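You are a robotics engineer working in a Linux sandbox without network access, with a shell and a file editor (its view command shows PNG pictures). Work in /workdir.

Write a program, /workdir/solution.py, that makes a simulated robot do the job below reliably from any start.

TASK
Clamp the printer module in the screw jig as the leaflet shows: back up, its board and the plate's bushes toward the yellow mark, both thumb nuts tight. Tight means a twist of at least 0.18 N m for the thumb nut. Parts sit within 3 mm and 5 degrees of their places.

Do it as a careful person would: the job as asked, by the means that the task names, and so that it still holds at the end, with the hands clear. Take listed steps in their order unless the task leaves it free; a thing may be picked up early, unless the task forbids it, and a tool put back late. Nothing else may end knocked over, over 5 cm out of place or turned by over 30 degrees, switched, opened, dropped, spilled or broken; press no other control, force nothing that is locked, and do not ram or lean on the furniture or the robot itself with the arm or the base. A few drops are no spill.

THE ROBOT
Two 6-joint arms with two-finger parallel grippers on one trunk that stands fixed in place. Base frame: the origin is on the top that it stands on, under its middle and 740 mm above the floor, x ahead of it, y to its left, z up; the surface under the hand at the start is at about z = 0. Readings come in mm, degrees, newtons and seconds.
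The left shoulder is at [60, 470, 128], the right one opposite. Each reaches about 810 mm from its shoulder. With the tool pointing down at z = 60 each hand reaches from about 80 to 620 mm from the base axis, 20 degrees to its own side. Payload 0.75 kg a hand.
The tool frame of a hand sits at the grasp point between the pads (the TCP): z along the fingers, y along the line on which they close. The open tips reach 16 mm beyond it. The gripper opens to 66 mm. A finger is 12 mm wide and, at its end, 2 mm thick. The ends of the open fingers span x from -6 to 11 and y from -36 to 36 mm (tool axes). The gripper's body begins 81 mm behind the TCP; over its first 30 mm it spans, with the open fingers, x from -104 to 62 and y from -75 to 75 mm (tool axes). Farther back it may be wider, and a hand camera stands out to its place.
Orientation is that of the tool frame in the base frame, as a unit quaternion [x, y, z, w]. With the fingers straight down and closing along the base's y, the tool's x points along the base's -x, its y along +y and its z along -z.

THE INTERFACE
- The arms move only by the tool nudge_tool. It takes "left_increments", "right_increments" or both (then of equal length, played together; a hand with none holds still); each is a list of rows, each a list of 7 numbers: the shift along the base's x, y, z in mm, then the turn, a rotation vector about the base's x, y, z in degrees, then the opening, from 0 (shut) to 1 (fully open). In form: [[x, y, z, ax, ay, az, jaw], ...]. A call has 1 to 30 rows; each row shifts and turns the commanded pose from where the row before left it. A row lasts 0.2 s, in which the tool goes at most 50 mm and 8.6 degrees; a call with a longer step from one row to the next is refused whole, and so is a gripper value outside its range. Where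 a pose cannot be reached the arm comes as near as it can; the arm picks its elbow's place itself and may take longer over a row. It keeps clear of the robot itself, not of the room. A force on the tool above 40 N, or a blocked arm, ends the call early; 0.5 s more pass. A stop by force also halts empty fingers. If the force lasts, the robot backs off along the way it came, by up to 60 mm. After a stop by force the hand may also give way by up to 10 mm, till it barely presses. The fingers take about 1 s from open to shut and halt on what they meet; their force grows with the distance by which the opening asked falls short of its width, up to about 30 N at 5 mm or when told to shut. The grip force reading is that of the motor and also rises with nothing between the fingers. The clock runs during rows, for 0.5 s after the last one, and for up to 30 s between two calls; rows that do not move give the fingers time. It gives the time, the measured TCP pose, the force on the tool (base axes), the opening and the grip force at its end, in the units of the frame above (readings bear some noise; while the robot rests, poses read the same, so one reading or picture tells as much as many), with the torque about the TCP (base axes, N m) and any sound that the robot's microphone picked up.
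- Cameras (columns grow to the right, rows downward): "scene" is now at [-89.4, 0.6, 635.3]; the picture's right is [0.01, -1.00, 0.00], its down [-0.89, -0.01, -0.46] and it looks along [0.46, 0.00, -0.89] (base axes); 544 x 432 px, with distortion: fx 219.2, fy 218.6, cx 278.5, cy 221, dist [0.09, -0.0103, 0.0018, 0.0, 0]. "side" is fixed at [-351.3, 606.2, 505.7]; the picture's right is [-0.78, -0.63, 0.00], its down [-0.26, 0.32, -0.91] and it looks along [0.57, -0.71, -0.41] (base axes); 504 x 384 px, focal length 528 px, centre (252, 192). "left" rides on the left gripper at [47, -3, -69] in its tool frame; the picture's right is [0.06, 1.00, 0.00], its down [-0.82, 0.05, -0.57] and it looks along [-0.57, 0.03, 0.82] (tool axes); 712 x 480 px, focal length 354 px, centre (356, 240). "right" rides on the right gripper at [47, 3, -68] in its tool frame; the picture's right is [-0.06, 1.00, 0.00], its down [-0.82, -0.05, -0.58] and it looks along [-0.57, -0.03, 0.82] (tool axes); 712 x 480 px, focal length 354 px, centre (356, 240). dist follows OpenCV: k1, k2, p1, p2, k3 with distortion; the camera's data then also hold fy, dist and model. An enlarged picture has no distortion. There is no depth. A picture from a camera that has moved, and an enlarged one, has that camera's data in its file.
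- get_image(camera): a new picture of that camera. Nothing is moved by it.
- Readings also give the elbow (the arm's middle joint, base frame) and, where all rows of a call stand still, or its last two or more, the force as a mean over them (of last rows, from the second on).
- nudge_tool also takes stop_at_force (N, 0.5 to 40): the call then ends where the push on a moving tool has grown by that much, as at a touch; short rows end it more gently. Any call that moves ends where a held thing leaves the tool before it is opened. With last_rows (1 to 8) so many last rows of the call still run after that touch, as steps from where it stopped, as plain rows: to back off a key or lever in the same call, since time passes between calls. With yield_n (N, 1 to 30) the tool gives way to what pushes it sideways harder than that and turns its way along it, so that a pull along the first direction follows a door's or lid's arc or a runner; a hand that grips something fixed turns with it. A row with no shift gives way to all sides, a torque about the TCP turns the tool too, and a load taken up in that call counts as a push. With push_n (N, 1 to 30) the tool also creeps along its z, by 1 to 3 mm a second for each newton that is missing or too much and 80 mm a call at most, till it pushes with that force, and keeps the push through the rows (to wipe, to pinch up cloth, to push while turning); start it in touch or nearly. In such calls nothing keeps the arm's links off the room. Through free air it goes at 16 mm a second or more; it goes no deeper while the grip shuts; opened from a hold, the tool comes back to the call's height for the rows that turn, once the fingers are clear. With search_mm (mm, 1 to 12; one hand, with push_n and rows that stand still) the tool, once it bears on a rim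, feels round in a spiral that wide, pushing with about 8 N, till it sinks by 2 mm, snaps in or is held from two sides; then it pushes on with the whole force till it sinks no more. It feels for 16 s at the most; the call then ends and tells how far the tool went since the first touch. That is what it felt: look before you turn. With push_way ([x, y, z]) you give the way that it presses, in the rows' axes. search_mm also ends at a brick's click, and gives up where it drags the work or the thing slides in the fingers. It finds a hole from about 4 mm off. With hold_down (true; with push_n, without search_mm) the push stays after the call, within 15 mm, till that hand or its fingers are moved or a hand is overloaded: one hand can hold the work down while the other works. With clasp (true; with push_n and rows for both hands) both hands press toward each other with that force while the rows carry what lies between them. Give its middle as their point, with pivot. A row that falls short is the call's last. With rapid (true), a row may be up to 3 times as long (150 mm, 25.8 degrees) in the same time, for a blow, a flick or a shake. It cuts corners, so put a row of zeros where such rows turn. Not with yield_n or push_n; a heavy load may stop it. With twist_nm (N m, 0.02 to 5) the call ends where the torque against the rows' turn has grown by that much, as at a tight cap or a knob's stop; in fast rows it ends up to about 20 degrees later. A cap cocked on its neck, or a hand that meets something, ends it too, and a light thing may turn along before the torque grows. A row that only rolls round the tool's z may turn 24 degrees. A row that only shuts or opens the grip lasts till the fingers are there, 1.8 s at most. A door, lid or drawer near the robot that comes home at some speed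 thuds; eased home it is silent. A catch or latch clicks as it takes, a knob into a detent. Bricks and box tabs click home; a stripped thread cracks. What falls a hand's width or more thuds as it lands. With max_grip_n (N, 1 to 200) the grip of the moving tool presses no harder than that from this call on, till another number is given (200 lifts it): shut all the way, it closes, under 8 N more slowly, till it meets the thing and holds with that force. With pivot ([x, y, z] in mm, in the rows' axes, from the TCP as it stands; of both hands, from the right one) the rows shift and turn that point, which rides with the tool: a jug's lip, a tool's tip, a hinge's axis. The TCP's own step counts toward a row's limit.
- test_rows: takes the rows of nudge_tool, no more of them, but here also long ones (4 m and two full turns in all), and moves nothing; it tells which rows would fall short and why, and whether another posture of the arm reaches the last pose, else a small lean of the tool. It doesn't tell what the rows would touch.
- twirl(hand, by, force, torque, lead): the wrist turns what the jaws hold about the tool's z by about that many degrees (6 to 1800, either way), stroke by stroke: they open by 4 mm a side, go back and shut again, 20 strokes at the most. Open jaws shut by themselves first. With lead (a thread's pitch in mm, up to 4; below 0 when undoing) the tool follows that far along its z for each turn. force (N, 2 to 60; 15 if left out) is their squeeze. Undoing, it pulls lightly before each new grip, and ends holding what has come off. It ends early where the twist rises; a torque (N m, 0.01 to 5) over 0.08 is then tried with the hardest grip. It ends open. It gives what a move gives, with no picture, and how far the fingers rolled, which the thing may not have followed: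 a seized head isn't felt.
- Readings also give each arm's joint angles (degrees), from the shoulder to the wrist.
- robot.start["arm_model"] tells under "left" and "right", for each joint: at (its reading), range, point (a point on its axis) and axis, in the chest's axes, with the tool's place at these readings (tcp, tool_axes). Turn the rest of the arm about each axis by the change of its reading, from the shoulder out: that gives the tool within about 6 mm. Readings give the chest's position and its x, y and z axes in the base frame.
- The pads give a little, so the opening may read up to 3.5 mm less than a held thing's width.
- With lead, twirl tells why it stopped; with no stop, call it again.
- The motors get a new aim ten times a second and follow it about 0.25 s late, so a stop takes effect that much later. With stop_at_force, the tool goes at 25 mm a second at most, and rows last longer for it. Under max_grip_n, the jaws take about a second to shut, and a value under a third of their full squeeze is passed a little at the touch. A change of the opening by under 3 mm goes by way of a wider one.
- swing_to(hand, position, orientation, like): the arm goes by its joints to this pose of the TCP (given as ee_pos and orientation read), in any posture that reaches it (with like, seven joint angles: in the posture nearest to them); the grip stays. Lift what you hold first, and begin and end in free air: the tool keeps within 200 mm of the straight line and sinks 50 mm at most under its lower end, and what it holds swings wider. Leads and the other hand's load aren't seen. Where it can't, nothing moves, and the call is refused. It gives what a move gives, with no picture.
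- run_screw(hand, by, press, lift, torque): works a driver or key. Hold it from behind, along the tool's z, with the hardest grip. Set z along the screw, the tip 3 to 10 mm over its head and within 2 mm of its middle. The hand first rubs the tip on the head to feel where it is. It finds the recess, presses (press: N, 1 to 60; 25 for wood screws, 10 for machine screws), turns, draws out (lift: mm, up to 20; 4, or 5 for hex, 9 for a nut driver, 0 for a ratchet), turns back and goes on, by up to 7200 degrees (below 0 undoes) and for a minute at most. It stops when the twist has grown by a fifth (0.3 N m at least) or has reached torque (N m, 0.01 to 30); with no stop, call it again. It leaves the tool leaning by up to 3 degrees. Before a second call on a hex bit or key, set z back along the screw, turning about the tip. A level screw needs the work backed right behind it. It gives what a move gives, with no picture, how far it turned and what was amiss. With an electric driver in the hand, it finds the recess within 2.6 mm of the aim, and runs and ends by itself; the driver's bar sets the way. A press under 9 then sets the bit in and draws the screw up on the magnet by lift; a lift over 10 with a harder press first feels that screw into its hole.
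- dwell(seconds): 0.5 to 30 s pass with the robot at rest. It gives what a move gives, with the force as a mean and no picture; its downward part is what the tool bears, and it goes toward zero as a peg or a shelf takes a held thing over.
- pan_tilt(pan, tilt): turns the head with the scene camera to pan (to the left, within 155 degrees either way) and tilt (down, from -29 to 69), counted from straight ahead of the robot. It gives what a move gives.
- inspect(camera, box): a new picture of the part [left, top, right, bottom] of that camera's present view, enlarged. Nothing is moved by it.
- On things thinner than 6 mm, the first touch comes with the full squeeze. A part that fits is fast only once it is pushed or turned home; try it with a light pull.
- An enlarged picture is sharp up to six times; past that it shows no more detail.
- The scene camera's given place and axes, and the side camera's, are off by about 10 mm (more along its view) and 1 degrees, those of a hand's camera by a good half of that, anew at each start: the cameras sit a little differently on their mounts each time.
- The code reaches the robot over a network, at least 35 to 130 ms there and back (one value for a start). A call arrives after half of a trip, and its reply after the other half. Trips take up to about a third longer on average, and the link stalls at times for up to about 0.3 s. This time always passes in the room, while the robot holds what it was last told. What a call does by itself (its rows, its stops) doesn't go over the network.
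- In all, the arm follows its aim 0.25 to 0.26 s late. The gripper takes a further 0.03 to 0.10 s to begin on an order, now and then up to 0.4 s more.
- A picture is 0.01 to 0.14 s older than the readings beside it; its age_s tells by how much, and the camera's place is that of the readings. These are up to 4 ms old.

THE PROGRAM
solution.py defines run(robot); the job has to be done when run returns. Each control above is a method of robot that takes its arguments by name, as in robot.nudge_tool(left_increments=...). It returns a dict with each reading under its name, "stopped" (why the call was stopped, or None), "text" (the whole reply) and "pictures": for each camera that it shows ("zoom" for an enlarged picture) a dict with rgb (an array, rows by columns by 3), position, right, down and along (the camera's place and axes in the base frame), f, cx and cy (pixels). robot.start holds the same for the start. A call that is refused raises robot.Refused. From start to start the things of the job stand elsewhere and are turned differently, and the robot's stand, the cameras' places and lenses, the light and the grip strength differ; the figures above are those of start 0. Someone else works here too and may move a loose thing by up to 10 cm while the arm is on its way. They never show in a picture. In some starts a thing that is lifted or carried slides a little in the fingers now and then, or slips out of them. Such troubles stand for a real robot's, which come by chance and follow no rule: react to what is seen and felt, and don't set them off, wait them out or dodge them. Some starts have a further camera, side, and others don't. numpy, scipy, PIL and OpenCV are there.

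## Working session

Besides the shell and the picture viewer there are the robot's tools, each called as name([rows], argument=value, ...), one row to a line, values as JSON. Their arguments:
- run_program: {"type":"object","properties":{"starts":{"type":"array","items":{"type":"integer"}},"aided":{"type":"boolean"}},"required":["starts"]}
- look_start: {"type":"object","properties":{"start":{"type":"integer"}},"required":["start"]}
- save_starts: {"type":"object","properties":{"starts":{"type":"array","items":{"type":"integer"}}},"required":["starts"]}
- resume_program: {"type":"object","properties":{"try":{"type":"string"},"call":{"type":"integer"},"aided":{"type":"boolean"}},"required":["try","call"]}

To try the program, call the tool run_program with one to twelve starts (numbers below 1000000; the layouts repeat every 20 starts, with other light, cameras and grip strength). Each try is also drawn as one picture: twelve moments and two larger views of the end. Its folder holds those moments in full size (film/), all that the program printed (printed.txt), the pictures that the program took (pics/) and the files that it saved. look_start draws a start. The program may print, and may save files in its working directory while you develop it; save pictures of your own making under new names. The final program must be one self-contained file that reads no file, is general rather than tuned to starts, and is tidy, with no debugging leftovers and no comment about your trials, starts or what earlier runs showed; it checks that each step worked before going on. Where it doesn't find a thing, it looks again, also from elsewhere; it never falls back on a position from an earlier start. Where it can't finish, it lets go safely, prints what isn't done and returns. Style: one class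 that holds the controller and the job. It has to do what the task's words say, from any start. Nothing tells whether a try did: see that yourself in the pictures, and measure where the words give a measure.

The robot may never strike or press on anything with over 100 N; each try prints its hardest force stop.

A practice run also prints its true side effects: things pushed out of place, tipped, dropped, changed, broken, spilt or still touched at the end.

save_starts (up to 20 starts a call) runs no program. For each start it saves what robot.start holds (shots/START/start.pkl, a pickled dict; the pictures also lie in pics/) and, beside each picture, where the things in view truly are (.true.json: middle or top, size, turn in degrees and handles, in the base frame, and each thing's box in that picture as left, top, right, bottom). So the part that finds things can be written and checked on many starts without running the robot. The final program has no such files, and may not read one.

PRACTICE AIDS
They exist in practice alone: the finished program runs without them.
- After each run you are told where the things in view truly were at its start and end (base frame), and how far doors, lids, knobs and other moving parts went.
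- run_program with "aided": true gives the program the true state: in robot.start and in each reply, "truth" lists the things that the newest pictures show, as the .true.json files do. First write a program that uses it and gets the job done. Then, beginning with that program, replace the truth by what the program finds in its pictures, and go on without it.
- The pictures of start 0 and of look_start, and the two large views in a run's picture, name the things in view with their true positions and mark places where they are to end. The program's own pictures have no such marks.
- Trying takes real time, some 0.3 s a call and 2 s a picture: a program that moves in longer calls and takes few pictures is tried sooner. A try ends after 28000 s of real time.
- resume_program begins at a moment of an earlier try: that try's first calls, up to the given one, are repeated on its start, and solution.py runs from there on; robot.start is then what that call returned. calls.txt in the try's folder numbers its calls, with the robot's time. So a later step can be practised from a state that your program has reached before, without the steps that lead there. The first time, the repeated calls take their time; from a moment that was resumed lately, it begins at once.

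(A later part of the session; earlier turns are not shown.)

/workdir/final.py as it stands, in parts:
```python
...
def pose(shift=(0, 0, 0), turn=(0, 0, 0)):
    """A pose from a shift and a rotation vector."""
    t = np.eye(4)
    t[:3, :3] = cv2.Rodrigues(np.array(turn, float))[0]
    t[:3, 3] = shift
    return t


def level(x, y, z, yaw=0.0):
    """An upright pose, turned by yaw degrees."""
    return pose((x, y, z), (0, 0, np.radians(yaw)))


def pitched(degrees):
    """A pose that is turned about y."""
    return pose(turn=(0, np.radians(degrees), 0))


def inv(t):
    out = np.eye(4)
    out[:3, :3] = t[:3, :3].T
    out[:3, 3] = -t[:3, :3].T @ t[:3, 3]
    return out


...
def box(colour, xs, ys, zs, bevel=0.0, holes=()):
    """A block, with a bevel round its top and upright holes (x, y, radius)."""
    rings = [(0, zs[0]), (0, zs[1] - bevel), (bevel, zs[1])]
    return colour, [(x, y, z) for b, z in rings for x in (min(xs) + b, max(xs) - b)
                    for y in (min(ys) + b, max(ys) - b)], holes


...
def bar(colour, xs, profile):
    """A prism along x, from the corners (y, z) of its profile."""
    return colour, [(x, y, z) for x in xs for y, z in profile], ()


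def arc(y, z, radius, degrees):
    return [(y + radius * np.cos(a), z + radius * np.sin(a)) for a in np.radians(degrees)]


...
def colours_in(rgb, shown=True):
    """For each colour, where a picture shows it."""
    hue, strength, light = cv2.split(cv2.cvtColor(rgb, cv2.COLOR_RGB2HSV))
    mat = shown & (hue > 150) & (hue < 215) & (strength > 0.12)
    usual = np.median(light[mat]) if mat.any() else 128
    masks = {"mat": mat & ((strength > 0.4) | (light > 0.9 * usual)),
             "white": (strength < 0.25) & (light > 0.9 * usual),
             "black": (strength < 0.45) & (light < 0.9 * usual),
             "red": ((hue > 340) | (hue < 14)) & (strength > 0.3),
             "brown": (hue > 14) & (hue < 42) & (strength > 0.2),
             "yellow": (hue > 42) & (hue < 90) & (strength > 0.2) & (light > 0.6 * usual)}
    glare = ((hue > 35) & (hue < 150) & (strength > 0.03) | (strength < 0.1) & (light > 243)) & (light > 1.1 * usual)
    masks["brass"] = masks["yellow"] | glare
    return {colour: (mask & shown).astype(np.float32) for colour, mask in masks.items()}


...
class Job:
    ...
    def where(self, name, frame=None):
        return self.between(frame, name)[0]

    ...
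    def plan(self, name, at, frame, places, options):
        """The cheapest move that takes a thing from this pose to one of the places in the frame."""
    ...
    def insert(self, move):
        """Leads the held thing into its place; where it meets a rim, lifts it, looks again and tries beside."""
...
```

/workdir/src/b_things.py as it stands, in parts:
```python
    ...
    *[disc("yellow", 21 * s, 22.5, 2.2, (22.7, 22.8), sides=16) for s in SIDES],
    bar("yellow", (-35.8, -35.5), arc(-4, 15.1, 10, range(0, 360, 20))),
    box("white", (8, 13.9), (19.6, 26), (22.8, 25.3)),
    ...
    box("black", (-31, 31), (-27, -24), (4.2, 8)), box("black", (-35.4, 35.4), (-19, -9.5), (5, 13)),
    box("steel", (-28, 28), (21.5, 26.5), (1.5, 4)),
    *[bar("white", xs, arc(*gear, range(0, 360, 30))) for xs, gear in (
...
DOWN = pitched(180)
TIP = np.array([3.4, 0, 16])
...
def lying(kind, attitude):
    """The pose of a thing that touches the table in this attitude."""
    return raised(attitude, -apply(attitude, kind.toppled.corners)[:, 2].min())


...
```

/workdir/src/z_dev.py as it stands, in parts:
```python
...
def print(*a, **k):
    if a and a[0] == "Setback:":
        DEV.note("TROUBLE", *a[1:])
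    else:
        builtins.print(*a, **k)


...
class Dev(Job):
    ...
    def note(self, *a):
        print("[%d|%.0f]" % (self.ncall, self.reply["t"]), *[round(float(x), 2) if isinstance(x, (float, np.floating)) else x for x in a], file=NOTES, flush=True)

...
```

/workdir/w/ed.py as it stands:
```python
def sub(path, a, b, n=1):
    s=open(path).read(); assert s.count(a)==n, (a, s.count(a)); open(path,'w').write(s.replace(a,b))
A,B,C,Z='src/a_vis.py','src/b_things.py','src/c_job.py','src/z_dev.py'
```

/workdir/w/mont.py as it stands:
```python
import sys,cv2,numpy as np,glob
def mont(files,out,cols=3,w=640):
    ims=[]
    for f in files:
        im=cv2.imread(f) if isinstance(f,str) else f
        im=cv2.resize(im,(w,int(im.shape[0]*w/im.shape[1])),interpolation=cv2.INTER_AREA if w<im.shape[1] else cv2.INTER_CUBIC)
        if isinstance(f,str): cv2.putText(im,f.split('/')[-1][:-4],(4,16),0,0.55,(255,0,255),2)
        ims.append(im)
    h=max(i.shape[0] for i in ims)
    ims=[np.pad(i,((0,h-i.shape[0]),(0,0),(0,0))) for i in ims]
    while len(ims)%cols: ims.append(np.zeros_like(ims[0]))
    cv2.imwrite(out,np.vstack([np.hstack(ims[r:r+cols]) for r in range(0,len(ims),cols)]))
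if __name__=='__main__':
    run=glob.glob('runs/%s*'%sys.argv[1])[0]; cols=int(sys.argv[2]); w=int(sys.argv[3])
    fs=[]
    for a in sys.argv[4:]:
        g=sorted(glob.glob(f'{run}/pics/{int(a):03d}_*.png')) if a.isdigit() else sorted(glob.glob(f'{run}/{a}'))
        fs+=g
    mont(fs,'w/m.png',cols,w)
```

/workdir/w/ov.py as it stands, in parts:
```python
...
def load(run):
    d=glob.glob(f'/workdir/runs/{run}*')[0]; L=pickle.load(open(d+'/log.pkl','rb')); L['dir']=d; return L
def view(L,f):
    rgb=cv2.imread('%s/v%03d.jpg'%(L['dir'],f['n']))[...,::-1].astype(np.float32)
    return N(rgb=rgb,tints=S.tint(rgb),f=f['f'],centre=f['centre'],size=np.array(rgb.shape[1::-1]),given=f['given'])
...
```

```bash
cd /workdir; cat src/z_dev.py src/x7.py src/x6.py w/t7.py; cat build.sh
```

```text
# ================================================================ development only
import pickle, time, traceback
np.set_printoptions(precision=2, suppress=True, linewidth=200)
DEG = np.array([1, 1, 1, 57.3, 57.3, 57.3])


NOTES = DEV = None
import builtins


def print(*a, **k):
    if a and a[0] == "Setback:":
        DEV.note("TROUBLE", *a[1:])
    else:
        builtins.print(*a, **k)


_stud_top = stud_top


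def stud_top(view, at, middle):
    s = _stud_top(view, at, middle)
    DEV.note("  stud", s.good, np.linalg.lstsq(s.info[:2, :2], s.pull[:2], rcond=None)[0])
    return s


class Dev(Job):
    def __init__(self, robot):
        global NOTES, DEV
        NOTES, DEV = open("notes.txt", "w"), self
        self.log, self.fits, self.npic, self.ncall, self.truth = [], [], 0, 0, robot.start.get("truth")
        super().__init__(robot)

    def note(self, *a):
        print("[%d|%.0f]" % (self.ncall, self.reply["t"]), *[round(float(x), 2) if isinstance(x, (float, np.floating)) else x for x in a], file=NOTES, flush=True)

    def call(self, control, **k):
        self.ncall += 1
        r = super().call(control, **k)
        self.log.append(dict(n=self.ncall, name=control, k=k, r={a: b for a, b in r.items() if a != "pictures"}))
        if r["stopped"]:
            self.note("STOPPED", r["stopped"])
        extra = [l for l in r["text"].split("\n") if not l.startswith(("left_", "right_", "left joints", "right joints", "chest", "head", "t:", "stop"))]
        if extra:
            self.note(control, extra)
        return r

    def picture(self, camera, part=None):
        self.ncall += 1
        get = self.robot.get_image if part is None else self.robot.inspect
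        def spy(**k):
            r = get(**k)
            self.truth = r.get("truth", self.truth)
            return r
        robot, self.robot = self.robot, SimpleNamespace(get_image=spy, inspect=spy)
        try:
            v = super().picture(camera, part)
        finally:
            self.robot = robot
        v.truth = self.truth
        v.n = self.ncall
        cv2.imwrite("v%03d.jpg" % v.n, v.rgb[..., ::-1].round().astype(np.uint8), [1, 97])
        return v

    def examine(self, view, name, slack=0):
        guess, doubt = self.expect(view.camera, name)[:2]
        s = super().examine(view, name, slack)
        self.fits.append(dict(n=view.n, name=name, camera=view.camera, f=view.f, centre=view.centre, given=view.given, guess=guess, doubt=doubt, seen=s,
                              frames={o: self.where(o, view.camera) for o in list(self.within) + list(HANDS) + [None]}, parent=dict(self.parent),
                              widths={h: a.width for h, a in self.arms.items()}))
        self.fits[-1]["truth"] = view.truth
        if view.camera != "scene camera" or name in self.done or name == "jig" and "nest" in self.done:
            self.note("  see" + "+" * (np.ndim(slack) > 0), name, view.camera[0], "sup", s.support, "n", s.count, "sur", s.surprise, twist(inv(guess) @ s.at) * DEG, "" if s.good else "BAD")
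        return s

    def find(self, name, last):
        t, k = time.time(), len(self.fits)
        ok = super().find(name, last)
        sups = sorted([(round(float(f["seen"].support), 2), f["n"]) for f in self.fits[k:]], reverse=True)
        at = self.where(name) if ok else np.eye(4)
        self.note("FIND", name, ok, at[:3, 3], "up", at[2, :3], "tilt %.0f" % np.degrees(np.arccos(min(1, at[2, 2]))), len(sups), sups[:3], "%.1fs" % (time.time() - t), "true", self.true(name.split()[0].replace("nest", "nest")) if name != "module" else [x for x in self.true("module")])
        return ok

    def step(self, hand, target, speed=35, free=True):
        before = self.left_to(hand, target)
        left = super().step(hand, target, speed, free)
        if VERBOSE:
            a = self.arms[hand]
            self.note("    step", hand[0], "%.1f" % np.linalg.norm(before[:3]), "left", left, "lag", np.degrees(a.aim - a.angles), "F", self.reply[hand + "_contact_force"])
        return left

    def nudge(self, hand, rows, aim, **k):
        a = self.arms[hand]; q0, aim0 = a.angles, a.aim
        ok = super().nudge(hand, rows, aim, **k)
        self.log[-1].update(hand=hand, q0=q0, aim0=aim0, q=a.angles, aim=a.aim, habit=a.habit.copy(), opts=k)
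        return ok

    def off(self, move):
        return twist(inv(move.place) @ self.where(move.name, move.frame)) * DEG

    def jog(self, hand, turn):
        super().jog(hand, turn)
        arm = self.arms[hand]
        strain = (arm.aim - arm.angles - self.lags(hand, arm.angles)[1])[1]
        self.note("    dip " if turn[1] else "    trim", np.degrees(turn[[1, 3, 4, 5]]), "->", self.off(self.move), np.degrees(strain), self.reply[hand + "_contact_force"])

    def slide_in(self, move):
        ok = super().slide_in(move)
        self.note("  slid in" if ok else "blocked", self.off(move))
        return ok

    def catch_thread(self, move):
        ok = super().catch_thread(move)
        self.note("  caught" if ok else "blocked", self.off(move))
        return ok

    def twisting(self, hand):
        t = super().twisting(hand)
        self.note("  twist", t, self.height(self.move))
        return t

    def accept(self, name):
        ok = super().accept(name)
        if self.tries[name] and name not in NUTS:
            self.note("placed", name, ok, min([twist(inv(p) @ self.where(name, "jig")) * DEG for p in kind_of(name).places], key=np.linalg.norm))
        return ok

    def true(self, what=""):
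        return [(t["name"].split()[-1], t["centre"], t["yaw"], t["tilt"]) for t in self.truth or () if t["name"].split()[-1] in what.split()]

    def look_down(self, move):
        r = super().look_down(move)
        self.note("  true", self.true(move.name.split()[0]), "est", self.where(move.name)[:3, 3], "off", self.off(move), "placed" if r else "UNPLACED")
        return r

    def grip(self, hand, opening):
        super().grip(hand, opening)
        self.note("grip", hand, opening, "->", self.arms[hand].width, self.reply[hand + "_finger_force"])

    def next_move(self):
        t = time.time()
        m = super().next_move()
        self.note("PLAN", m.name, self.where(m.name)[:3, 3], m.hand, "cost", m.cost, "grasp", m.grasp[:3, 3], m.grasp[:3, 0], "to", m.frame, m.place[:3, 3], "%.1fs" % (time.time() - t))
        return m

    def finish(self):
        print("troubles", [l.split("TROUBLE")[1].strip() for l in open("notes.txt") if "TROUBLE" in l])
        for h, a in self.arms.items():
            self.note(h, "offsets", np.degrees(a.offsets), "mount", twist(inv(a.mount) @ self.within[h + " camera"]) * DEG)
        pickle.dump(dict(log=self.log, fits=self.fits), open("log.pkl", "wb"))


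VERBOSE = True


def run(robot):
    job = Dev(robot)
    try:
        job.work()
    except Exception:
        traceback.print_exc()
        print(traceback.format_exc())
    job.finish()


def run(robot):
    """dev: turns the module front up, then lets the job's own planner right it"""
    job, name = Dev(robot), "module"
    kind = kind_of(name)
    rng = np.random.default_rng(int(abs(robot.start["left_ee_pos"][0]) * 1000 + abs(robot.start["right_ee_pos"][1]) * 77))
    first, seq = rng.integers(2), []
    def resurvey():
        job.done = dict.fromkeys(("nest", "plate") + NUTS)
        keep = {n: job.done.pop(n) for n in ("plate",)}
        last = [tuple(job.where(name)[:3, 3] * (1, 1, 0))] if name in job.within else []
        job.done = {}
        job.forget(name); job.look_round(); ok = job.find(name, last)
        seq.append(tuple(job.where(name)[2, :3].round(1).tolist()) if ok else None)
        return ok
    try:
        job.survey()
        for h in HANDS:
            job.calibrate(h)
        for n in range(4):
            at, spots, moves = job.where(name), job.spots(name, 6, 100), []
            if at[2, 2] < -0.9:
                break
            tilt = np.degrees(np.arccos(np.clip(at[2, 2], -1, 1)))
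            job.strains = {}
            for spin in [level(0, 0, 0, t) for t in ((180 * first,) if tilt < 20 else (0, 180))]:
                x, y = (at @ inv(spin))[2, :2]
                if abs(y) < 0.14 and x < 0.1:
                    opts = [(pose(kind.middle) @ inv(pitched(tilt) @ spin) @ pitched(-lean) @ DOWN @ level(0, 0, d, t) @ pose(-TIP), (t == 0) + (d < 2) / 2) for lean in (37, 44) for d in (5, 1.5) for t in (0, 180)]
                    moves.append(job.plan(name, at, None, [s @ lying(kind, pitched(tilt + 82) @ spin) for s in spots], opts))
            m = min(moves, key=lambda m: m.cost)
            if m.cost > 12:
                job.note("TROUBLE", "no toppling plan")
                m = job.plan(name, at, None, spots, kind.grasps)
            job.note("TOPPLE", name, tilt, m.cost, m.hand)
            try:
                job.look_over(m); job.pick(m); job.set_down(m)
            except RuntimeError as e:
                job.note("TROUBLE", "toppling", e)
                job.let_go()
            if not resurvey():
                break
        job.note("TOPPLED")
        seq.append("|")
        for n in range(6):
            if name not in job.within or upright(job.where(name)):
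                break
            try:
                job.strains = {}
                t = time.time()
                m = job.righting(name)
                job.note("RIGHT", name, m.cost, m.hand, m.place[:3, 3], m.place[2, 2], "%.0fs" % (time.time() - t))
                job.look_over(m); job.pick(m); job.set_down(m)
            except RuntimeError as e:
                job.note("TROUBLE", e)
                job.let_go()
            resurvey()
    except Exception:
        print(traceback.format_exc())
    print("sequence", seq)
    job.finish()


class Dropper(Dev):
    dropped = 0

    def screw_on(self, move):
        if self.dropped == 0 and len(self.tight) == self.when:
            self.dropped = 1
            x, y = self.rng.uniform(-70, 70), self.rng.uniform(-20, 32)
            up = max(STUD_TOP + 16 - move.place[2, 3], 26)
            across = (self.where("jig")[:3, :3] @ (x - move.place[0, 3], y, 0))[:2]
            self.travel(move.hand, self.feasible(move.hand, self.over(move, up, across)), 4)
            self.note("TROUBLE", "dropping at", x, y)
            self.grip(move.hand, 48)
            self.call("dwell", seconds=1.0)
            raise RuntimeError("dropped")
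        super().screw_on(move)


def run(robot):
    job = Dropper(robot)
    job.rng = np.random.default_rng(int(abs(robot.start["left_ee_pos"][0]) * 1000 + abs(robot.start["right_ee_pos"][1]) * 77))
    job.when = job.rng.integers(2)
    try:
        job.work()
    except Exception:
        print(traceback.format_exc())
    job.finish()
"""offline: resting guesses for the module in logged close views. t7.py RUN:n ..."""
import sys; sys.path.insert(0,'w'); sys.path.insert(0,'.')
from ov import *
np.set_printoptions(precision=1,suppress=True,linewidth=200)
ims=[]
for a in sys.argv[1:]:
    run,n=a.split(':'); L=load(run); f=[f for f in L['fits'] if f['n']==int(n)][0]; v=view(L,f); cam=S.inv(f['frames'][None])
    spots=S.patches(S.table_colours(v,cam),'black',(64,64)); res=[]
    for x,y,_ in spots[:2]:
        for g in S.KINDS['module'].rests:
            m=S.shape_of('module',g[0])
            for at in S.matches(v,cam,m,np.array([x,y,10]),g,0)[:4]:
                turn=S.adjoint(S.pose(turn=S.twist(at)[3:]))
                s=S.fit(v,m,S.inv(cam)@at,turn.T@S.ON_TABLE@turn+S.spread(.6,.5),[]); res.append((s.support*(s.count>24),s,m,at))
    res.sort(key=lambda r:-r[0]); print(a,np.array(spots)[:,:2].tolist(),[(round(float(r[0]),2),r[3][2,:3].round().astype(int).tolist()) for r in res[:4]])
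    if res: ims.append(draw(v,res[0][1],txt=a[9:]+' %.2f'%res[0][0],m=res[0][2]))
mont(ims,'w/m.png',min(len(ims),3),480)
#!/bin/sh
cd /workdir
cat src/a_vis.py src/b_things.py src/c_job.py > final.py
if [ "$1" = final ]; then cp final.py solution.py; else cat final.py src/z_dev.py $1 > solution.py; fi
python3 -c "import solution"
```

```bash
cd /workdir; ./build.sh; python3 w/t7.py 042_start0:72 042_start5:63 042_start13:71 039_start3111:190 039_start3111:205 034_start1016:95; cat w/ov.py; nproc; ls runs | tail -20
```

```text
042_start0:72 [[372.0, 126.0], [501.0, 54.0], [408.0, 180.0]] [(0.79, [-1, 0, 0]), (0.77, [-1, 0, 0]), (0.76, [-1, 0, 0]), (0.29, [0, 0, -1])]
042_start5:63 [[114.0, -93.0], [27.0, 3.0], [21.0, -63.0], [165.0, -132.0]] [(0.82, [1, 0, 0]), (0.75, [1, 0, 0]), (0.22, [0, 0, -1]), (0.18, [-1, 0, 0])]
042_start13:71 [[39.0, 135.0], [78.0, 186.0], [-3.0, 45.0], [120.0, 54.0]] [(0.26, [-1, 0, 0]), (0.26, [-1, 0, 0]), (0.25, [-1, 0, 0]), (0.25, [-1, 0, 0])]
039_start3111:190 [[453.0, 33.0], [597.0, -33.0], [348.0, -60.0]] [(0.69, [0, 0, -1]), (0.69, [0, 0, -1]), (0.68, [0, 0, -1]), (0.68, [0, 0, -1])]
039_start3111:205 [[450.0, 33.0], [246.0, 99.0]] [(0.66, [0, 0, -1]), (0.66, [0, 0, -1]), (0.65, [0, 0, -1]), (0.63, [0, 0, -1])]
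034_start1016:95 [[162.0, 12.0], [174.0, -51.0]] [(0.66, [0, 0, -1]), (0.66, [0, 0, -1]), (0.65, [0, 0, -1]), (0.65, [0, 0, -1])]
"""usage: ov.py RUN cols width n:name ...   (refit=1 to refit with the present code)"""
import sys,pickle,glob,os; sys.path.insert(0,'.'); sys.path.insert(0,'w')
import solution as S, numpy as np, cv2
from types import SimpleNamespace as N
from mont import mont
def load(run):
    d=glob.glob(f'/workdir/runs/{run}*')[0]; L=pickle.load(open(d+'/log.pkl','rb')); L['dir']=d; return L
def view(L,f):
    rgb=cv2.imread('%s/v%03d.jpg'%(L['dir'],f['n']))[...,::-1].astype(np.float32)
    return N(rgb=rgb,tints=S.tint(rgb),f=f['f'],centre=f['centre'],size=np.array(rgb.shape[1::-1]),given=f['given'])
def model(f,name): return S.fingers(f['widths'][name]) if name in S.HANDS else S.KINDS[name.split()[0]].model
def others(f,rides=True):
    fr=f['frames']; rest=lambda o: rides and o not in S.HANDS and f['parent'][o] not in S.HANDS and f['camera']!='scene camera'
    return [(model(f,o),S.inv(fr[f['name']])@fr[o],True) if rest(o) and rest(f['name']) else (model(f,o),fr[o],False) for o in S.HANDS+('jig',)+S.LOOSE if o!=f['name'] and o in fr and (f['camera']==o+' camera' or o not in S.HANDS and np.linalg.norm(fr[o][:3,3]-fr[f['name']][:3,3])<200)]
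def draw(v,r,crop=True,txt='',m=None,o=()):
    if m is not None:
        r.line=S.outline(v,m,r.at,o)
        if len(r.line.points): t,r.found=S.borders(v,r.line,r.at,2.5); r.miss=np.linalg.norm(t-S.project(v,S.apply(r.at,r.line.points)),axis=1)
        else: del r.line
    k=3; im=cv2.resize(np.ascontiguousarray(v.rgb[...,::-1]).astype(np.uint8),None,fx=k,fy=k,interpolation=cv2.INTER_CUBIC)
    if hasattr(r,'line'):
        px=S.project(v,S.apply(r.at,r.line.points))
        for p,ok in zip(px,r.found&(np.abs(r.miss)<1.5)): cv2.circle(im,tuple(np.round(((p+0.5)*k-0.5)*16).astype(int).tolist()),30,(0,255,0) if ok else (255,0,255),-1,cv2.LINE_AA,4)
        if crop:
            c=(px.max(0)+px.min(0))/2*k; h=max(np.ptp(px[:,0])*0.75,np.ptp(px[:,1]))*k*0.6+30; h=min(h,240*k)
            im=cv2.getRectSubPix(im,(int(h*2.66),int(h*2)),tuple(np.clip(c,(h*1.33,h),np.array(im.shape[1::-1])-(h*1.33,h))))
    im=cv2.resize(im,(800,int(800*im.shape[0]/im.shape[1])),interpolation=cv2.INTER_AREA); cv2.putText(im,txt,(5,22),0,0.8,(255,0,255),2)
    return im
if __name__=='__main__':
    L=load(sys.argv[1]); ims=[]
    for a in sys.argv[4:]:
        n,name=a.split(':'); f=max([f for f in L['fits'] if f['n']==int(n) and f['name'].startswith(name)],key=lambda f:f['seen'].support); v=view(L,f); r=f['seen']
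        if os.environ.get('refit'):
            m=model(f,f['name']); r=S.fit(v,m,f['guess'],f['doubt']+S.spread(.6,.5),others(f))
        ims.append(draw(v,r,txt='%s %.2f'%(a,r.support),m=model(f,f['name']),o=others(f)))
    mont(ims,'w/m.png',int(sys.argv[2]),int(sys.argv[3]))
2
038_start3017
038_start3019
038_start3033
039_start3108
039_start3109
039_start3110
039_start3111
039_start3112
039_start3114
039_start3115
039_start3116
039_start3118
039_start3120
039_start3121
039_start3122
040_start3112
041_start3112
042_start0
042_start13
042_start5
```

View /workdir/w/m.png

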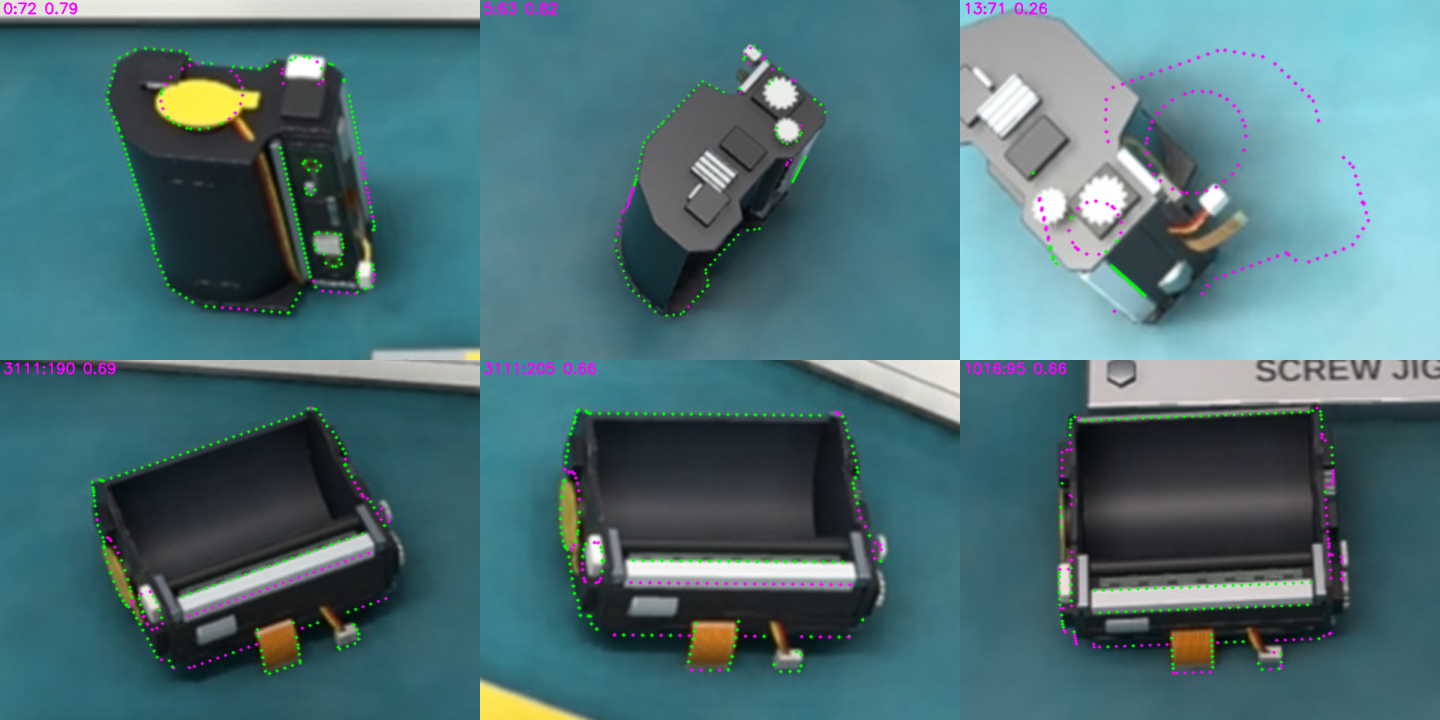

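```bash
cd /workdir; cat > w/t8.py <<'E'
import sys; sys.path.insert(0,'w'); sys.path.insert(0,'.')
from ov import *
run,n=sys.argv[1].split(':'); L=load(run); f=[f for f in L['fits'] if f['n']==int(n)][0]; v=view(L,f); cam=S.inv(f['frames'][None])
m=S.colours_in(v.rgb)
im=np.dstack([m['mat'],m['black'],m['white']])*255
print(f['truth'] and [(t['name'],t['centre']) for t in f['truth']], cam[:3,3])
mont([v.rgb[...,::-1].astype(np.uint8).copy(),im.astype(np.uint8)],'w/m.png',2,544)
E
python3 w/t8.py 042_start13:71; grep -E "FIND|TOPPLE" runs/042_start13/notes.txt | cut -c1-250
```

```text
[('module nest', [204.0, 298.0, 11.0]), ('bare printer module', [43.0, 149.0, 36.0]), ('guide plate', [267.0, -190.0, 11.0]), ('thumb nut', [354.0, 57.0, 8.0]), ('thumb nut', [324.0, -63.0, 8.0]), ('solder reel', [415.0, -410.0, 15.0]), ('pink display cloth', [494.0, 438.0, 20.0]), ('solder reel', [445.0, -500.0, 15.0]), ('top case', [215.0, 500.0, 16.0]), ('solder reel', [525.0, -440.0, 15.0]), ('printer cover', [365.0, 610.0, 18.0]), ('display', [265.0, 625.0, 5.0]), ('keypad', [170.0, 625.0, 7.0]), ('screw jig leaflet', [524.0, 10.0, 133.0])] [-86.06   0.66 642.64]
[7|10] FIND jig True [210.6    0.85  -0.  ] up [ 0. -0.  1.] tilt 0 4 [(0.99, 7), (0.99, 7), (0.99, 7)] 3.9s true []
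[8|10] FIND nest True [198.04 289.81   0.  ] up [ 0. -0.  1.] tilt 0 4 [(1.0, 8), (1.0, 8), (0.99, 8)] 4.0s true [('nest', [204.0, 298.0, 11.0], -118.0, 0)]
[9|10] FIND module True [344.65 162.74   0.  ] up [-0.  0.  1.] tilt 0 16 [(0.94, 9), (0.93, 9), (0.91, 9)] 4.1s true [('module', [351.0, 171.0, 16.0], 117.0, 180)]
[10|10] FIND plate True [ 258.65 -195.96    0.02] up [0. 0. 1.] tilt 0 4 [(1.0, 10), (0.99, 10), (0.99, 10)] 5.0s true [('plate', [267.0, -190.0, 11.0], -110.0, 0)]
[11|10] FIND nut 1 True [350.97  49.27  -0.  ] up [-0. -0.  1.] tilt 0 6 [(0.97, 11), (0.76, 11), (0.51, 11)] 2.4s true [('nut', [354.0, 57.0, 8.0], 143.0, 0), ('nut', [324.0, -63.0, 8.0], 23.0, 0)]
[13|10] FIND nut 2 True [321.88 -70.78  -0.  ] up [-0. -0.  1.] tilt 0 12 [(1.0, 12), (0.97, 13), (0.96, 12)] 4.5s true [('nut', [354.0, 57.0, 8.0], 143.0, 0), ('nut', [324.0, -63.0, 8.0], 23.0, 0)]
[21|25] TOPPLE module 0.0 3.26 left
[27|28] FIND module True [344.48 162.64   0.  ] up [-0.  0.  1.] tilt 0 16 [(0.96, 27), (0.96, 27), (0.79, 27)] 6.3s true [('module', [351.0, 171.0, 16.0], 117.0, 180)]
[27|28] TOPPLE module 0.0 3.25 left
[71|88] FIND module False [0. 0. 0.] up [0. 0. 1.] tilt 0 310 [(0.32, 65), (0.29, 64), (0.29, 63)] 153.2s true [('module', [43.0, 149.0, 36.0], 93.0, 90)]
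[71|88] TOPPLED
```

View /workdir/w/m.png

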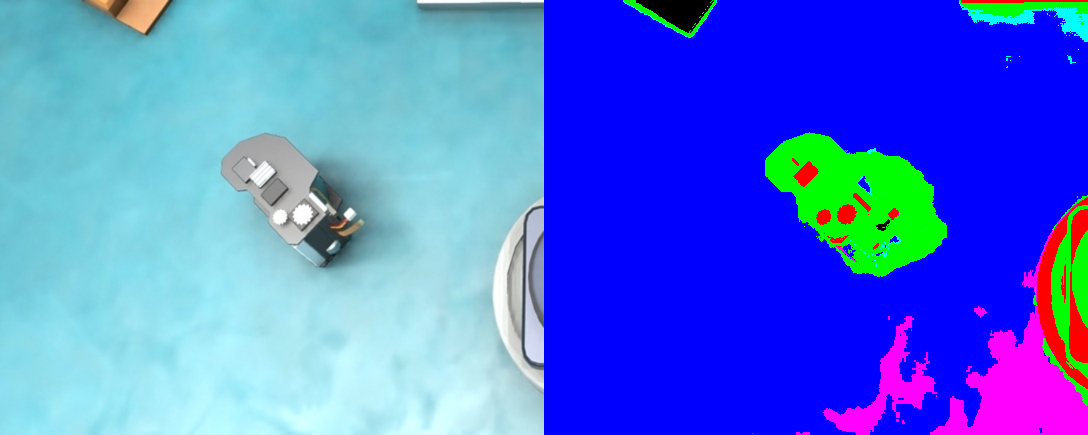

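```bash
cd /workdir; python3 - <<'E'
import sys; sys.path.insert(0,'w')
from ed import *
sub(A,'''    usual = np.median(light[mat]) if mat.any() else 128
    masks = {"mat": mat & ((strength > 0.4) | (light > 0.9 * usual)),
             "white": (strength < 0.25) & (light > 0.9 * usual),
             "black": (strength < 0.45) & (light < 0.9 * usual),''','''    usual, vivid = (np.median(light[mat]), min(np.median(strength[mat]), 0.55)) if mat.any() else (128, 0.55)
    masks = {"mat": mat & ((strength > 0.72 * vivid) | (light > 0.9 * usual)),
             "white": (strength < 0.25) & (light > 0.9 * usual),
             "black": (strength < 0.8 * vivid) & (light < 0.9 * usual),''')
sub(B,'''    bar("yellow", (-35.8, -35.5), arc(-4, 15.1, 10, range(0, 360, 20))),''','''    bar("yellow", (-35.8, -35.5), np.array(arc(0, 0, 1, range(0, 360, 20))) * (10.5, 7.6) + (-4.3, 16.6)),''')
sub(B,'''box("steel", (-28, 28), (21.5, 26.5), (1.5, 4)),''','''box("steel", (-28, 28), (21.5, 27.2), (1.5, 4.5)),''')
E
./build.sh; python3 w/t7.py 042_start0:72 042_start5:63 042_start13:71 039_start3111:190 039_start3111:205 034_start1016:95;
```

```text
042_start0:72 [[372.0, 126.0], [501.0, 54.0], [408.0, 180.0]] [(0.82, [-1, 0, 0]), (0.81, [-1, 0, 0]), (0.79, [-1, 0, 0]), (0.29, [0, 0, -1])]
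042_start5:63 [[117.0, -96.0], [27.0, 3.0], [21.0, -63.0]] [(0.89, [1, 0, 0]), (0.82, [1, 0, 0]), (0.67, [1, 0, 0]), (0.24, [0, 0, -1])]
042_start13:71 [[45.0, 156.0], [-3.0, 51.0]] [(0.56, [1, 0, 0]), (0.33, [1, 0, 0]), (0.32, [1, 0, 0]), (0.28, [1, 0, 0])]
039_start3111:190 [[453.0, 33.0], [597.0, -39.0], [348.0, -60.0]] [(0.84, [0, 0, -1]), (0.83, [0, 0, -1]), (0.83, [0, 0, -1]), (0.83, [0, 0, -1])]
039_start3111:205 [[450.0, 33.0]] [(0.82, [0, 0, -1]), (0.8, [0, 0, -1]), (0.78, [0, 0, -1]), (0.78, [0, 0, -1])]
034_start1016:95 [[168.0, 15.0]] [(0.62, [0, 0, -1]), (0.62, [0, 0, -1]), (0.49, [0, 0, -1]), (0.35, [0, 0, -1])]
```

View /workdir/w/m.png

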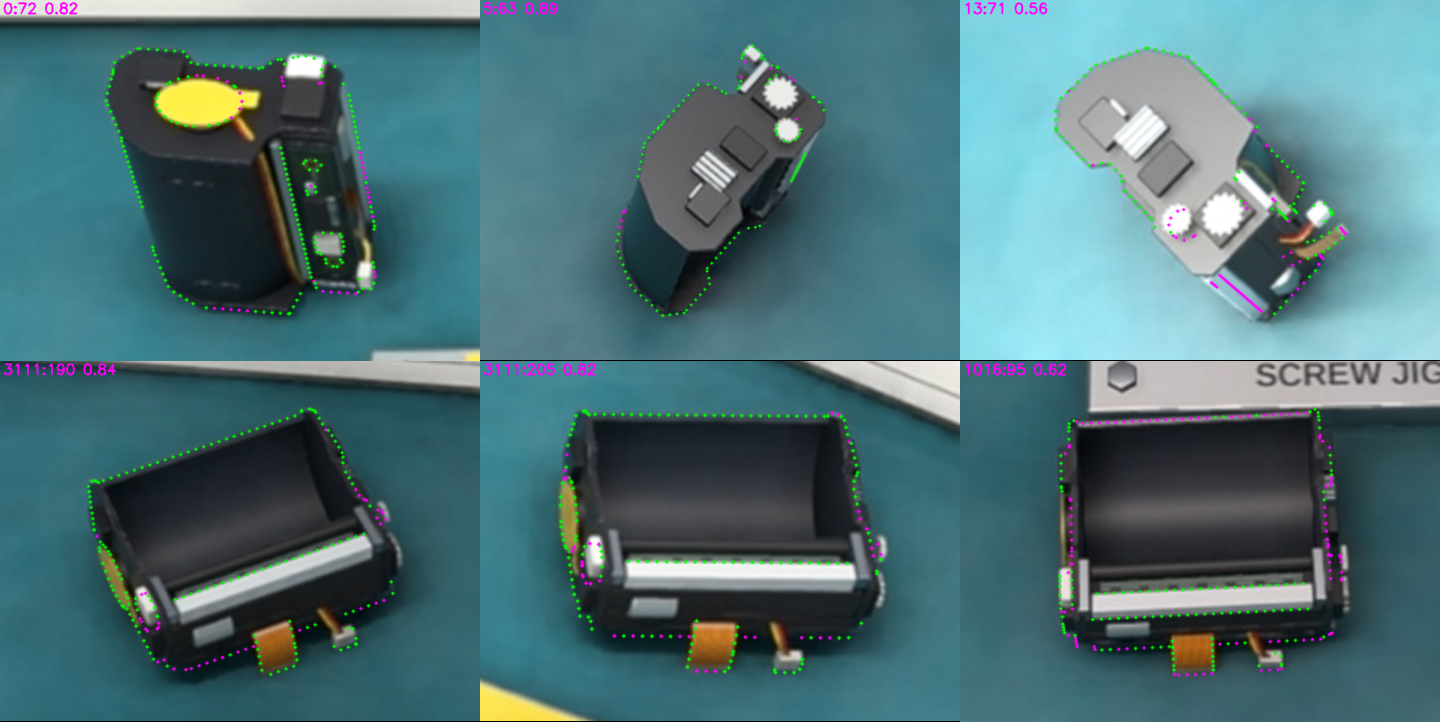

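```bash
cd /workdir; python3 - <<'E'
s=open('src/x7.py').read()
old=s[s.index("        for n in range(4):\n            at, spots"):s.index("            job.note(\"TOPPLE\"")]
new='''        def topplers(att):
            return [(pose(kind.middle) @ inv(att) @ pitched(-lean) @ DOWN @ level(0, 0, d, t) @ pose(-TIP), (t == 0) + (d < 2) / 2) for lean in (37, 44) for d in (5, 1.5) for t in (0, 180)]
        for n in range(5):
            at, spots, moves = job.where(name), job.spots(name, 6, 100), []
            if at[2, 2] < -0.9:
                break
            tilt = np.degrees(np.arccos(np.clip(at[2, 2], -1, 1)))
            job.strains = {}
            onward = [job.plan(name, s @ lying(kind, pitched(90)), None, [s @ lying(kind, pitched(172))], topplers(pitched(90))).cost for s in spots]
            good = [s for s, c in zip(spots, onward) if c < min(onward) + 4] if tilt < 20 else spots
            for spin in [level(0, 0, 0, t) for t in (0, 180)]:
                x, y = (at @ inv(spin))[2, :2]
                if abs(y) < 0.14 and x < 0.1:
                    moves.append(job.plan(name, at, None, [s @ lying(kind, pitched(tilt + 82) @ spin) for s in good], topplers(pitched(tilt) @ spin)))
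            m = min(moves, key=lambda m: m.cost)
            if m.cost > 14:
                job.note("TROUBLE", "no toppling plan", m.cost)
                if tilt > 20:
                    break
                m = job.plan(name, at, None, spots[:16], kind.grasps)
'''
s=s.replace(old,new)
open('src/x7.py','w').write(s)
E
./build.sh src/x7.py
```

```text
(no output)
```

run_program(starts=[0,5,13,2,7,9], aided=true)

```text
start 0: the program ran to its end; ended at 382 s after 210 calls; force stops 0; side effects: none; picture: runs/043_start0/film.png
truly, at the start (base frame, mm): module nest middle [175.0, 164.0, 11.0], turned -137.0 degrees; bare printer module middle [300.0, 241.0, 16.0], turned 87.0 degrees; guide plate middle [329.0, -197.0, 11.0], turned -39.0 degrees; thumb nut middle [115.0, -110.0, 8.0], turned 167.0 degrees; thumb nut middle [367.0, -41.0, 8.0], turned 12.0 degrees; screw jig leaflet middle [531.0, 17.0, 133.0], turned -91.0 degrees; solder reel middle [465.0, -410.0, 15.0], turned 130.0 degrees; top case middle [265.0, 500.0, 16.0], turned -88.0 degrees; pink display cloth middle [544.0, 438.0, 20.0]
truly, at the end (base frame, mm): module nest middle [175.0, 164.0, 11.0], turned -137.0 degrees; bare printer module middle [373.0, 118.0, 16.0], turned -93.0 degrees; guide plate middle [329.0, -197.0, 11.0], turned -39.0 degrees; thumb nut middle [115.0, -110.0, 8.0], turned 167.0 degrees; thumb nut middle [367.0, -41.0, 8.0], turned 12.0 degrees; solder reel middle [465.0, -410.0, 15.0], turned 130.0 degrees; top case middle [265.0, 500.0, 16.0], turned -88.0 degrees; pink display cloth middle [544.0, 438.0, 20.0]; solder reel middle [495.0, -500.0, 15.0], turned 90.0 degrees; printer cover middle [415.0, 610.0, 18.0], turned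 -86.0 degrees; solder reel middle [575.0, -440.0, 15.0], turned 170.0 degrees; display middle [315.0, 625.0, 5.0], turned -93.0 degrees; keypad middle [220.0, 625.0, 7.0], turned -85.0 degrees; screw jig leaflet middle [531.0, 17.0, 133.0], turned -91.0 degrees; bottom case middle [295.0, 760.0, 25.0], turned -90.0 degrees
sequence [(-1.0, 0.0, -0.0), (-1.0, 0.0, -0.0), (-1.0, 0.0, -0.0), (-1.0, 0.0, -0.0), (-1.0, 0.0, -0.0), '|', (-1.0, 0.0, -0.0), (-1.0, 0.0, -0.0), (-0.0, -0.0, 1.0)]
troubles ['toppling the module is not where it was', 'toppling the module is not where it was', 'toppling the module is not where it was', 'toppling the module is not where it was', 'the module is not in the hand as it should be', 'the module is not in the hand as it should be']

start 5: the program ran to its end; ended at 407 s after 170 calls; force stops 0; side effects: jig module is still touched; picture: runs/043_start5/film.png
truly, at the start (base frame, mm): module nest middle [224.0, 147.0, 11.0], turned 37.0 degrees; bare printer module middle [437.0, 140.0, 16.0], turned 76.0 degrees; guide plate middle [419.0, -169.0, 11.0], turned 114.0 degrees; thumb nut middle [444.0, 44.0, 8.0], turned -86.0 degrees; thumb nut middle [322.0, -150.0, 8.0], turned -79.0 degrees; screw jig leaflet middle [617.0, 38.0, 133.0], turned -92.0 degrees; solder reel middle [515.0, -410.0, 15.0], turned 130.0 degrees; top case middle [315.0, 500.0, 16.0], turned -88.0 degrees
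truly, at the end (base frame, mm): module nest middle [224.0, 147.0, 11.0], turned 37.0 degrees; bare printer module middle [104.0, -135.0, 68.0], turned 159.0 degrees; guide plate middle [419.0, -169.0, 11.0], turned 114.0 degrees; thumb nut middle [444.0, 44.0, 8.0], turned -86.0 degrees; thumb nut middle [322.0, -150.0, 8.0], turned -79.0 degrees; top case middle [315.0, 500.0, 16.0], turned -88.0 degrees; display middle [365.0, 625.0, 5.0], turned -93.0 degrees; pink display cloth middle [594.0, 438.0, 20.0]; printer cover middle [465.0, 610.0, 18.0], turned -86.0 degrees; keypad middle [270.0, 625.0, 7.0], turned -85.0 degrees; bottom case middle [345.0, 760.0, 25.0], turned -90.0 degrees
Traceback (most recent call last):
  File "solution.py", line 1761, in run
    job.look_over(m); job.pick(m); job.set_down(m)
                                   ~~~~~~~~~~~~^^^
  File "solution.py", line 1415, in set_down
    self.travel(move.hand, self.feasible(move.hand, self.over(move, 25)))
    ~~~~~~~~~~~^^^^^^^^^^^^^^^^^^^^^^^^^^^^^^^^^^^^^^^^^^^^^^^^^^^^^^^^^^
  File "solution.py", line 1026, in travel
    self.go(hand, self.feasible(hand, raised(target, TRAVEL - target[2, 3])), 6, 2)
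    ~~~~~~~^^^^^^^^^^^^^^^^^^^^^^^^^^^^^^^^^^^^^^^^^^^^^^^^^^^^^^^^^^^^^^^^^^^^^^^^
  File "solution.py", line 1011, in go
    raise RuntimeError(f"the {hand} hand does not get where it has to go")
RuntimeError: the right hand does not get where it has to go

During handling of the above exception, another exception occurred:

Traceback (most recent call last):
  File "solution.py", line 1764, in run
    job.let_go()
    ~~~~~~~~~~^^
  File "solution.py", line 1469, in let_go
    self.set_down(move)
    ~~~~~~~~~~~~~^^^^^^
  File "solution.py", line 1415, in set_down
    self.travel(move.hand, self.feasible(move.hand, self.over(move, 25)))
    ~~~~~~~~~~~^^^^^^^^^^^^^^^^^^^^^^^^^^^^^^^^^^^^^^^^^^^^^^^^^^^^^^^^^^
  File "solution.py", line 1026, in travel
    self.go(hand, self.feasible(hand, raised(target, TRAVEL - target[2, 3])), 6, 2)
    ~~~~~~~^^^^^^^^^^^^^^^^^^^^^^^^^^^^^^^^^^^^^^^^^^^^^^^^^^^^^^^^^^^^^^^^^^^^^^^^
  File "solution.py", line 1011, in go
    raise RuntimeError(f"the {hand} hand does not get where it has to go")
RuntimeError: the right hand does not get where it has to go

sequence [(-0.0, -0.0, 1.0), (-1.0, 0.0, -0.0), (-1.0, 0.0, 0.0), (-1.0, 0.0, 0.0), (-1.0, 0.0, 0.0), '|']
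troubles ['toppling the module is not where it was', 'toppling the module is not where it was', 'toppling the module is not where it was', 'toppling the module is not where it was', 'the right hand does not get where it has to go']

start 13: the program ran to its end; ended at 563 s after 259 calls; force stops 0; side effects: none; picture: runs/043_start13/film.png
truly, at the start (base frame, mm): module nest middle [204.0, 298.0, 11.0], turned -118.0 degrees; bare printer module middle [351.0, 171.0, 16.0], turned 117.0 degrees; guide plate middle [267.0, -190.0, 11.0], turned -110.0 degrees; thumb nut middle [354.0, 57.0, 8.0], turned 143.0 degrees; thumb nut middle [324.0, -63.0, 8.0], turned 23.0 degrees; screw jig leaflet middle [524.0, 10.0, 133.0], turned -90.0 degrees; top case middle [215.0, 500.0, 16.0], turned -88.0 degrees; pink display cloth middle [494.0, 438.0, 20.0]
truly, at the end (base frame, mm): module nest middle [204.0, 298.0, 11.0], turned -118.0 degrees; bare printer module middle [100.0, 118.0, 16.0], turned 15.0 degrees; guide plate middle [267.0, -190.0, 11.0], turned -110.0 degrees; thumb nut middle [354.0, 57.0, 8.0], turned 143.0 degrees; thumb nut middle [324.0, -63.0, 8.0], turned 23.0 degrees; solder reel middle [415.0, -410.0, 15.0], turned 130.0 degrees; pink display cloth middle [494.0, 438.0, 20.0]; solder reel middle [445.0, -500.0, 15.0], turned 90.0 degrees; top case middle [215.0, 500.0, 16.0], turned -88.0 degrees; solder reel middle [525.0, -440.0, 15.0], turned 170.0 degrees; printer cover middle [365.0, 610.0, 18.0], turned -86.0 degrees; display middle [265.0, 625.0, 5.0], turned -93.0 degrees; keypad middle [170.0, 625.0, 7.0], turned -85.0 degrees; screw jig leaflet middle [524.0, 10.0, 133.0], turned -90.0 degrees
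sequence [(1.0, 0.0, -0.0), (0.0, -0.0, -1.0), '|', (-0.0, -0.0, -1.0), (1.0, -0.0, 0.0), (0.0, 0.0, -1.0), (0.0, 0.0, -1.0), (0.0, 0.0, -1.0), (0.0, 0.0, -1.0)]
troubles ['the module is not where it was', 'the left arm was stopped', 'the module is not where it was', 'the module is not where it was', 'the module is not where it was']

start 2: the program ran to its end; ended at 351 s after 185 calls; force stops 0; side effects: none; picture: runs/043_start2/film.png
truly, at the start (base frame, mm): module nest middle [55.0, 201.0, 11.0], turned 148.0 degrees; bare printer module middle [323.0, 233.0, 16.0], turned 100.0 degrees; guide plate middle [327.0, -245.0, 11.0], turned 131.0 degrees; thumb nut middle [193.0, -153.0, 8.0], turned 117.0 degrees; thumb nut middle [321.0, -146.0, 8.0], turned -91.0 degrees; screw jig leaflet middle [580.0, -19.0, 133.0], turned -91.0 degrees; solder reel middle [465.0, -410.0, 15.0], turned 130.0 degrees; solder reel middle [575.0, -440.0, 15.0], turned 170.0 degrees; solder reel middle [495.0, -500.0, 15.0], turned 90.0 degrees; pink display cloth middle [544.0, 438.0, 20.0]
truly, at the end (base frame, mm): module nest middle [55.0, 201.0, 11.0], turned 148.0 degrees; bare printer module middle [194.0, 151.0, 16.0], turned -134.0 degrees; guide plate middle [327.0, -245.0, 11.0], turned 131.0 degrees; thumb nut middle [193.0, -153.0, 8.0], turned 117.0 degrees; thumb nut middle [321.0, -146.0, 8.0], turned -91.0 degrees; solder reel middle [465.0, -410.0, 15.0], turned 130.0 degrees; top case middle [265.0, 500.0, 16.0], turned -88.0 degrees; solder reel middle [495.0, -500.0, 15.0], turned 90.0 degrees; pink display cloth middle [544.0, 438.0, 20.0]; solder reel middle [575.0, -440.0, 15.0], turned 170.0 degrees; printer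 cover middle [415.0, 610.0, 18.0], turned -86.0 degrees; display middle [315.0, 625.0, 5.0], turned -93.0 degrees; keypad middle [220.0, 625.0, 7.0], turned -85.0 degrees; bottom case middle [295.0, 760.0, 25.0], turned -90.0 degrees
sequence [(1.0, -0.0, -0.0), (0.0, 0.0, -1.0), '|', (-1.0, -0.0, 0.0), (-0.0, 0.0, 1.0)]
troubles []

start 7: the program ran to its end; ended at 555 s after 275 calls; force stops 0; side effects: none; picture: runs/043_start7/film.png
truly, at the start (base frame, mm): module nest middle [205.0, 192.0, 11.0], turned 66.0 degrees; bare printer module middle [333.0, 181.0, 16.0], turned 82.0 degrees; guide plate middle [160.0, -92.0, 11.0], turned -120.0 degrees; thumb nut middle [458.0, -15.0, 8.0], turned 27.0 degrees; thumb nut middle [349.0, -183.0, 8.0], turned -155.0 degrees; screw jig leaflet middle [599.0, 19.0, 133.0], turned -88.0 degrees; solder reel middle [515.0, -410.0, 15.0], turned 130.0 degrees; top case middle [315.0, 500.0, 16.0], turned -88.0 degrees
truly, at the end (base frame, mm): module nest middle [205.0, 192.0, 11.0], turned 66.0 degrees; bare printer module middle [60.0, 101.0, 16.0], turned -44.0 degrees; guide plate middle [160.0, -92.0, 11.0], turned -120.0 degrees; thumb nut middle [458.0, -15.0, 8.0], turned 27.0 degrees; thumb nut middle [349.0, -183.0, 8.0], turned -155.0 degrees; top case middle [315.0, 500.0, 16.0], turned -88.0 degrees; solder reel middle [515.0, -410.0, 15.0], turned 130.0 degrees; solder reel middle [545.0, -500.0, 15.0], turned 90.0 degrees; pink display cloth middle [594.0, 438.0, 20.0]; display middle [365.0, 625.0, 5.0], turned -93.0 degrees; printer cover middle [465.0, 610.0, 18.0], turned -86.0 degrees; keypad middle [270.0, 625.0, 7.0], turned -85.0 degrees; solder reel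 middle [625.0, -440.0, 15.0], turned 170.0 degrees
sequence [(-0.0, -0.0, 1.0), (-1.0, -0.0, -0.0), (-1.0, -0.0, -0.0), (-1.0, 0.0, -0.0), (0.0, -0.0, -1.0), '|', (-1.0, 0.0, -0.0), (-0.0, 0.0, 1.0)]
troubles ['toppling the module is not where it was', 'toppling the module is not in the hand as it should be', 'toppling the module is not in the hand as it should be']

start 9: the program ran to its end; ended at 479 s after 195 calls; force stops 0; side effects: none; picture: runs/043_start9/film.png
truly, at the start (base frame, mm): module nest middle [444.0, 35.0, 11.0], turned -79.0 degrees; bare printer module middle [347.0, 223.0, 16.0], turned 87.0 degrees; guide plate middle [282.0, -339.0, 11.0], turned 82.0 degrees; thumb nut middle [357.0, 134.0, 8.0], turned -85.0 degrees; thumb nut middle [180.0, -36.0, 8.0], turned 87.0 degrees; screw jig leaflet middle [630.0, 28.0, 133.0], turned -90.0 degrees; solder reel middle [515.0, -410.0, 15.0], turned 130.0 degrees; top case middle [315.0, 500.0, 16.0], turned -88.0 degrees
truly, at the end (base frame, mm): module nest middle [444.0, 35.0, 11.0], turned -79.0 degrees; bare printer module middle [57.0, 105.0, 16.0], turned -46.0 degrees; guide plate middle [282.0, -339.0, 11.0], turned 82.0 degrees; thumb nut middle [357.0, 134.0, 8.0], turned -85.0 degrees; thumb nut middle [180.0, -36.0, 8.0], turned 87.0 degrees; top case middle [315.0, 500.0, 16.0], turned -88.0 degrees; solder reel middle [515.0, -410.0, 15.0], turned 130.0 degrees; solder reel middle [545.0, -500.0, 15.0], turned 90.0 degrees; pink display cloth middle [594.0, 438.0, 20.0]; display middle [365.0, 625.0, 5.0], turned -93.0 degrees; printer cover middle [465.0, 610.0, 18.0], turned -86.0 degrees; keypad middle [270.0, 625.0, 7.0], turned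 -85.0 degrees; solder reel middle [625.0, -440.0, 15.0], turned 170.0 degrees
sequence [(-1.0, 0.0, 0.0), (-1.0, 0.0, 0.0), (-1.0, 0.0, 0.0), (-1.0, 0.0, 0.0), (-1.0, 0.0, 0.0), '|', (-0.0, 0.0, 1.0)]
troubles ['toppling the module is not where it was', 'toppling the module is not where it was', 'toppling the module is not where it was', 'toppling the module is not where it was']
```

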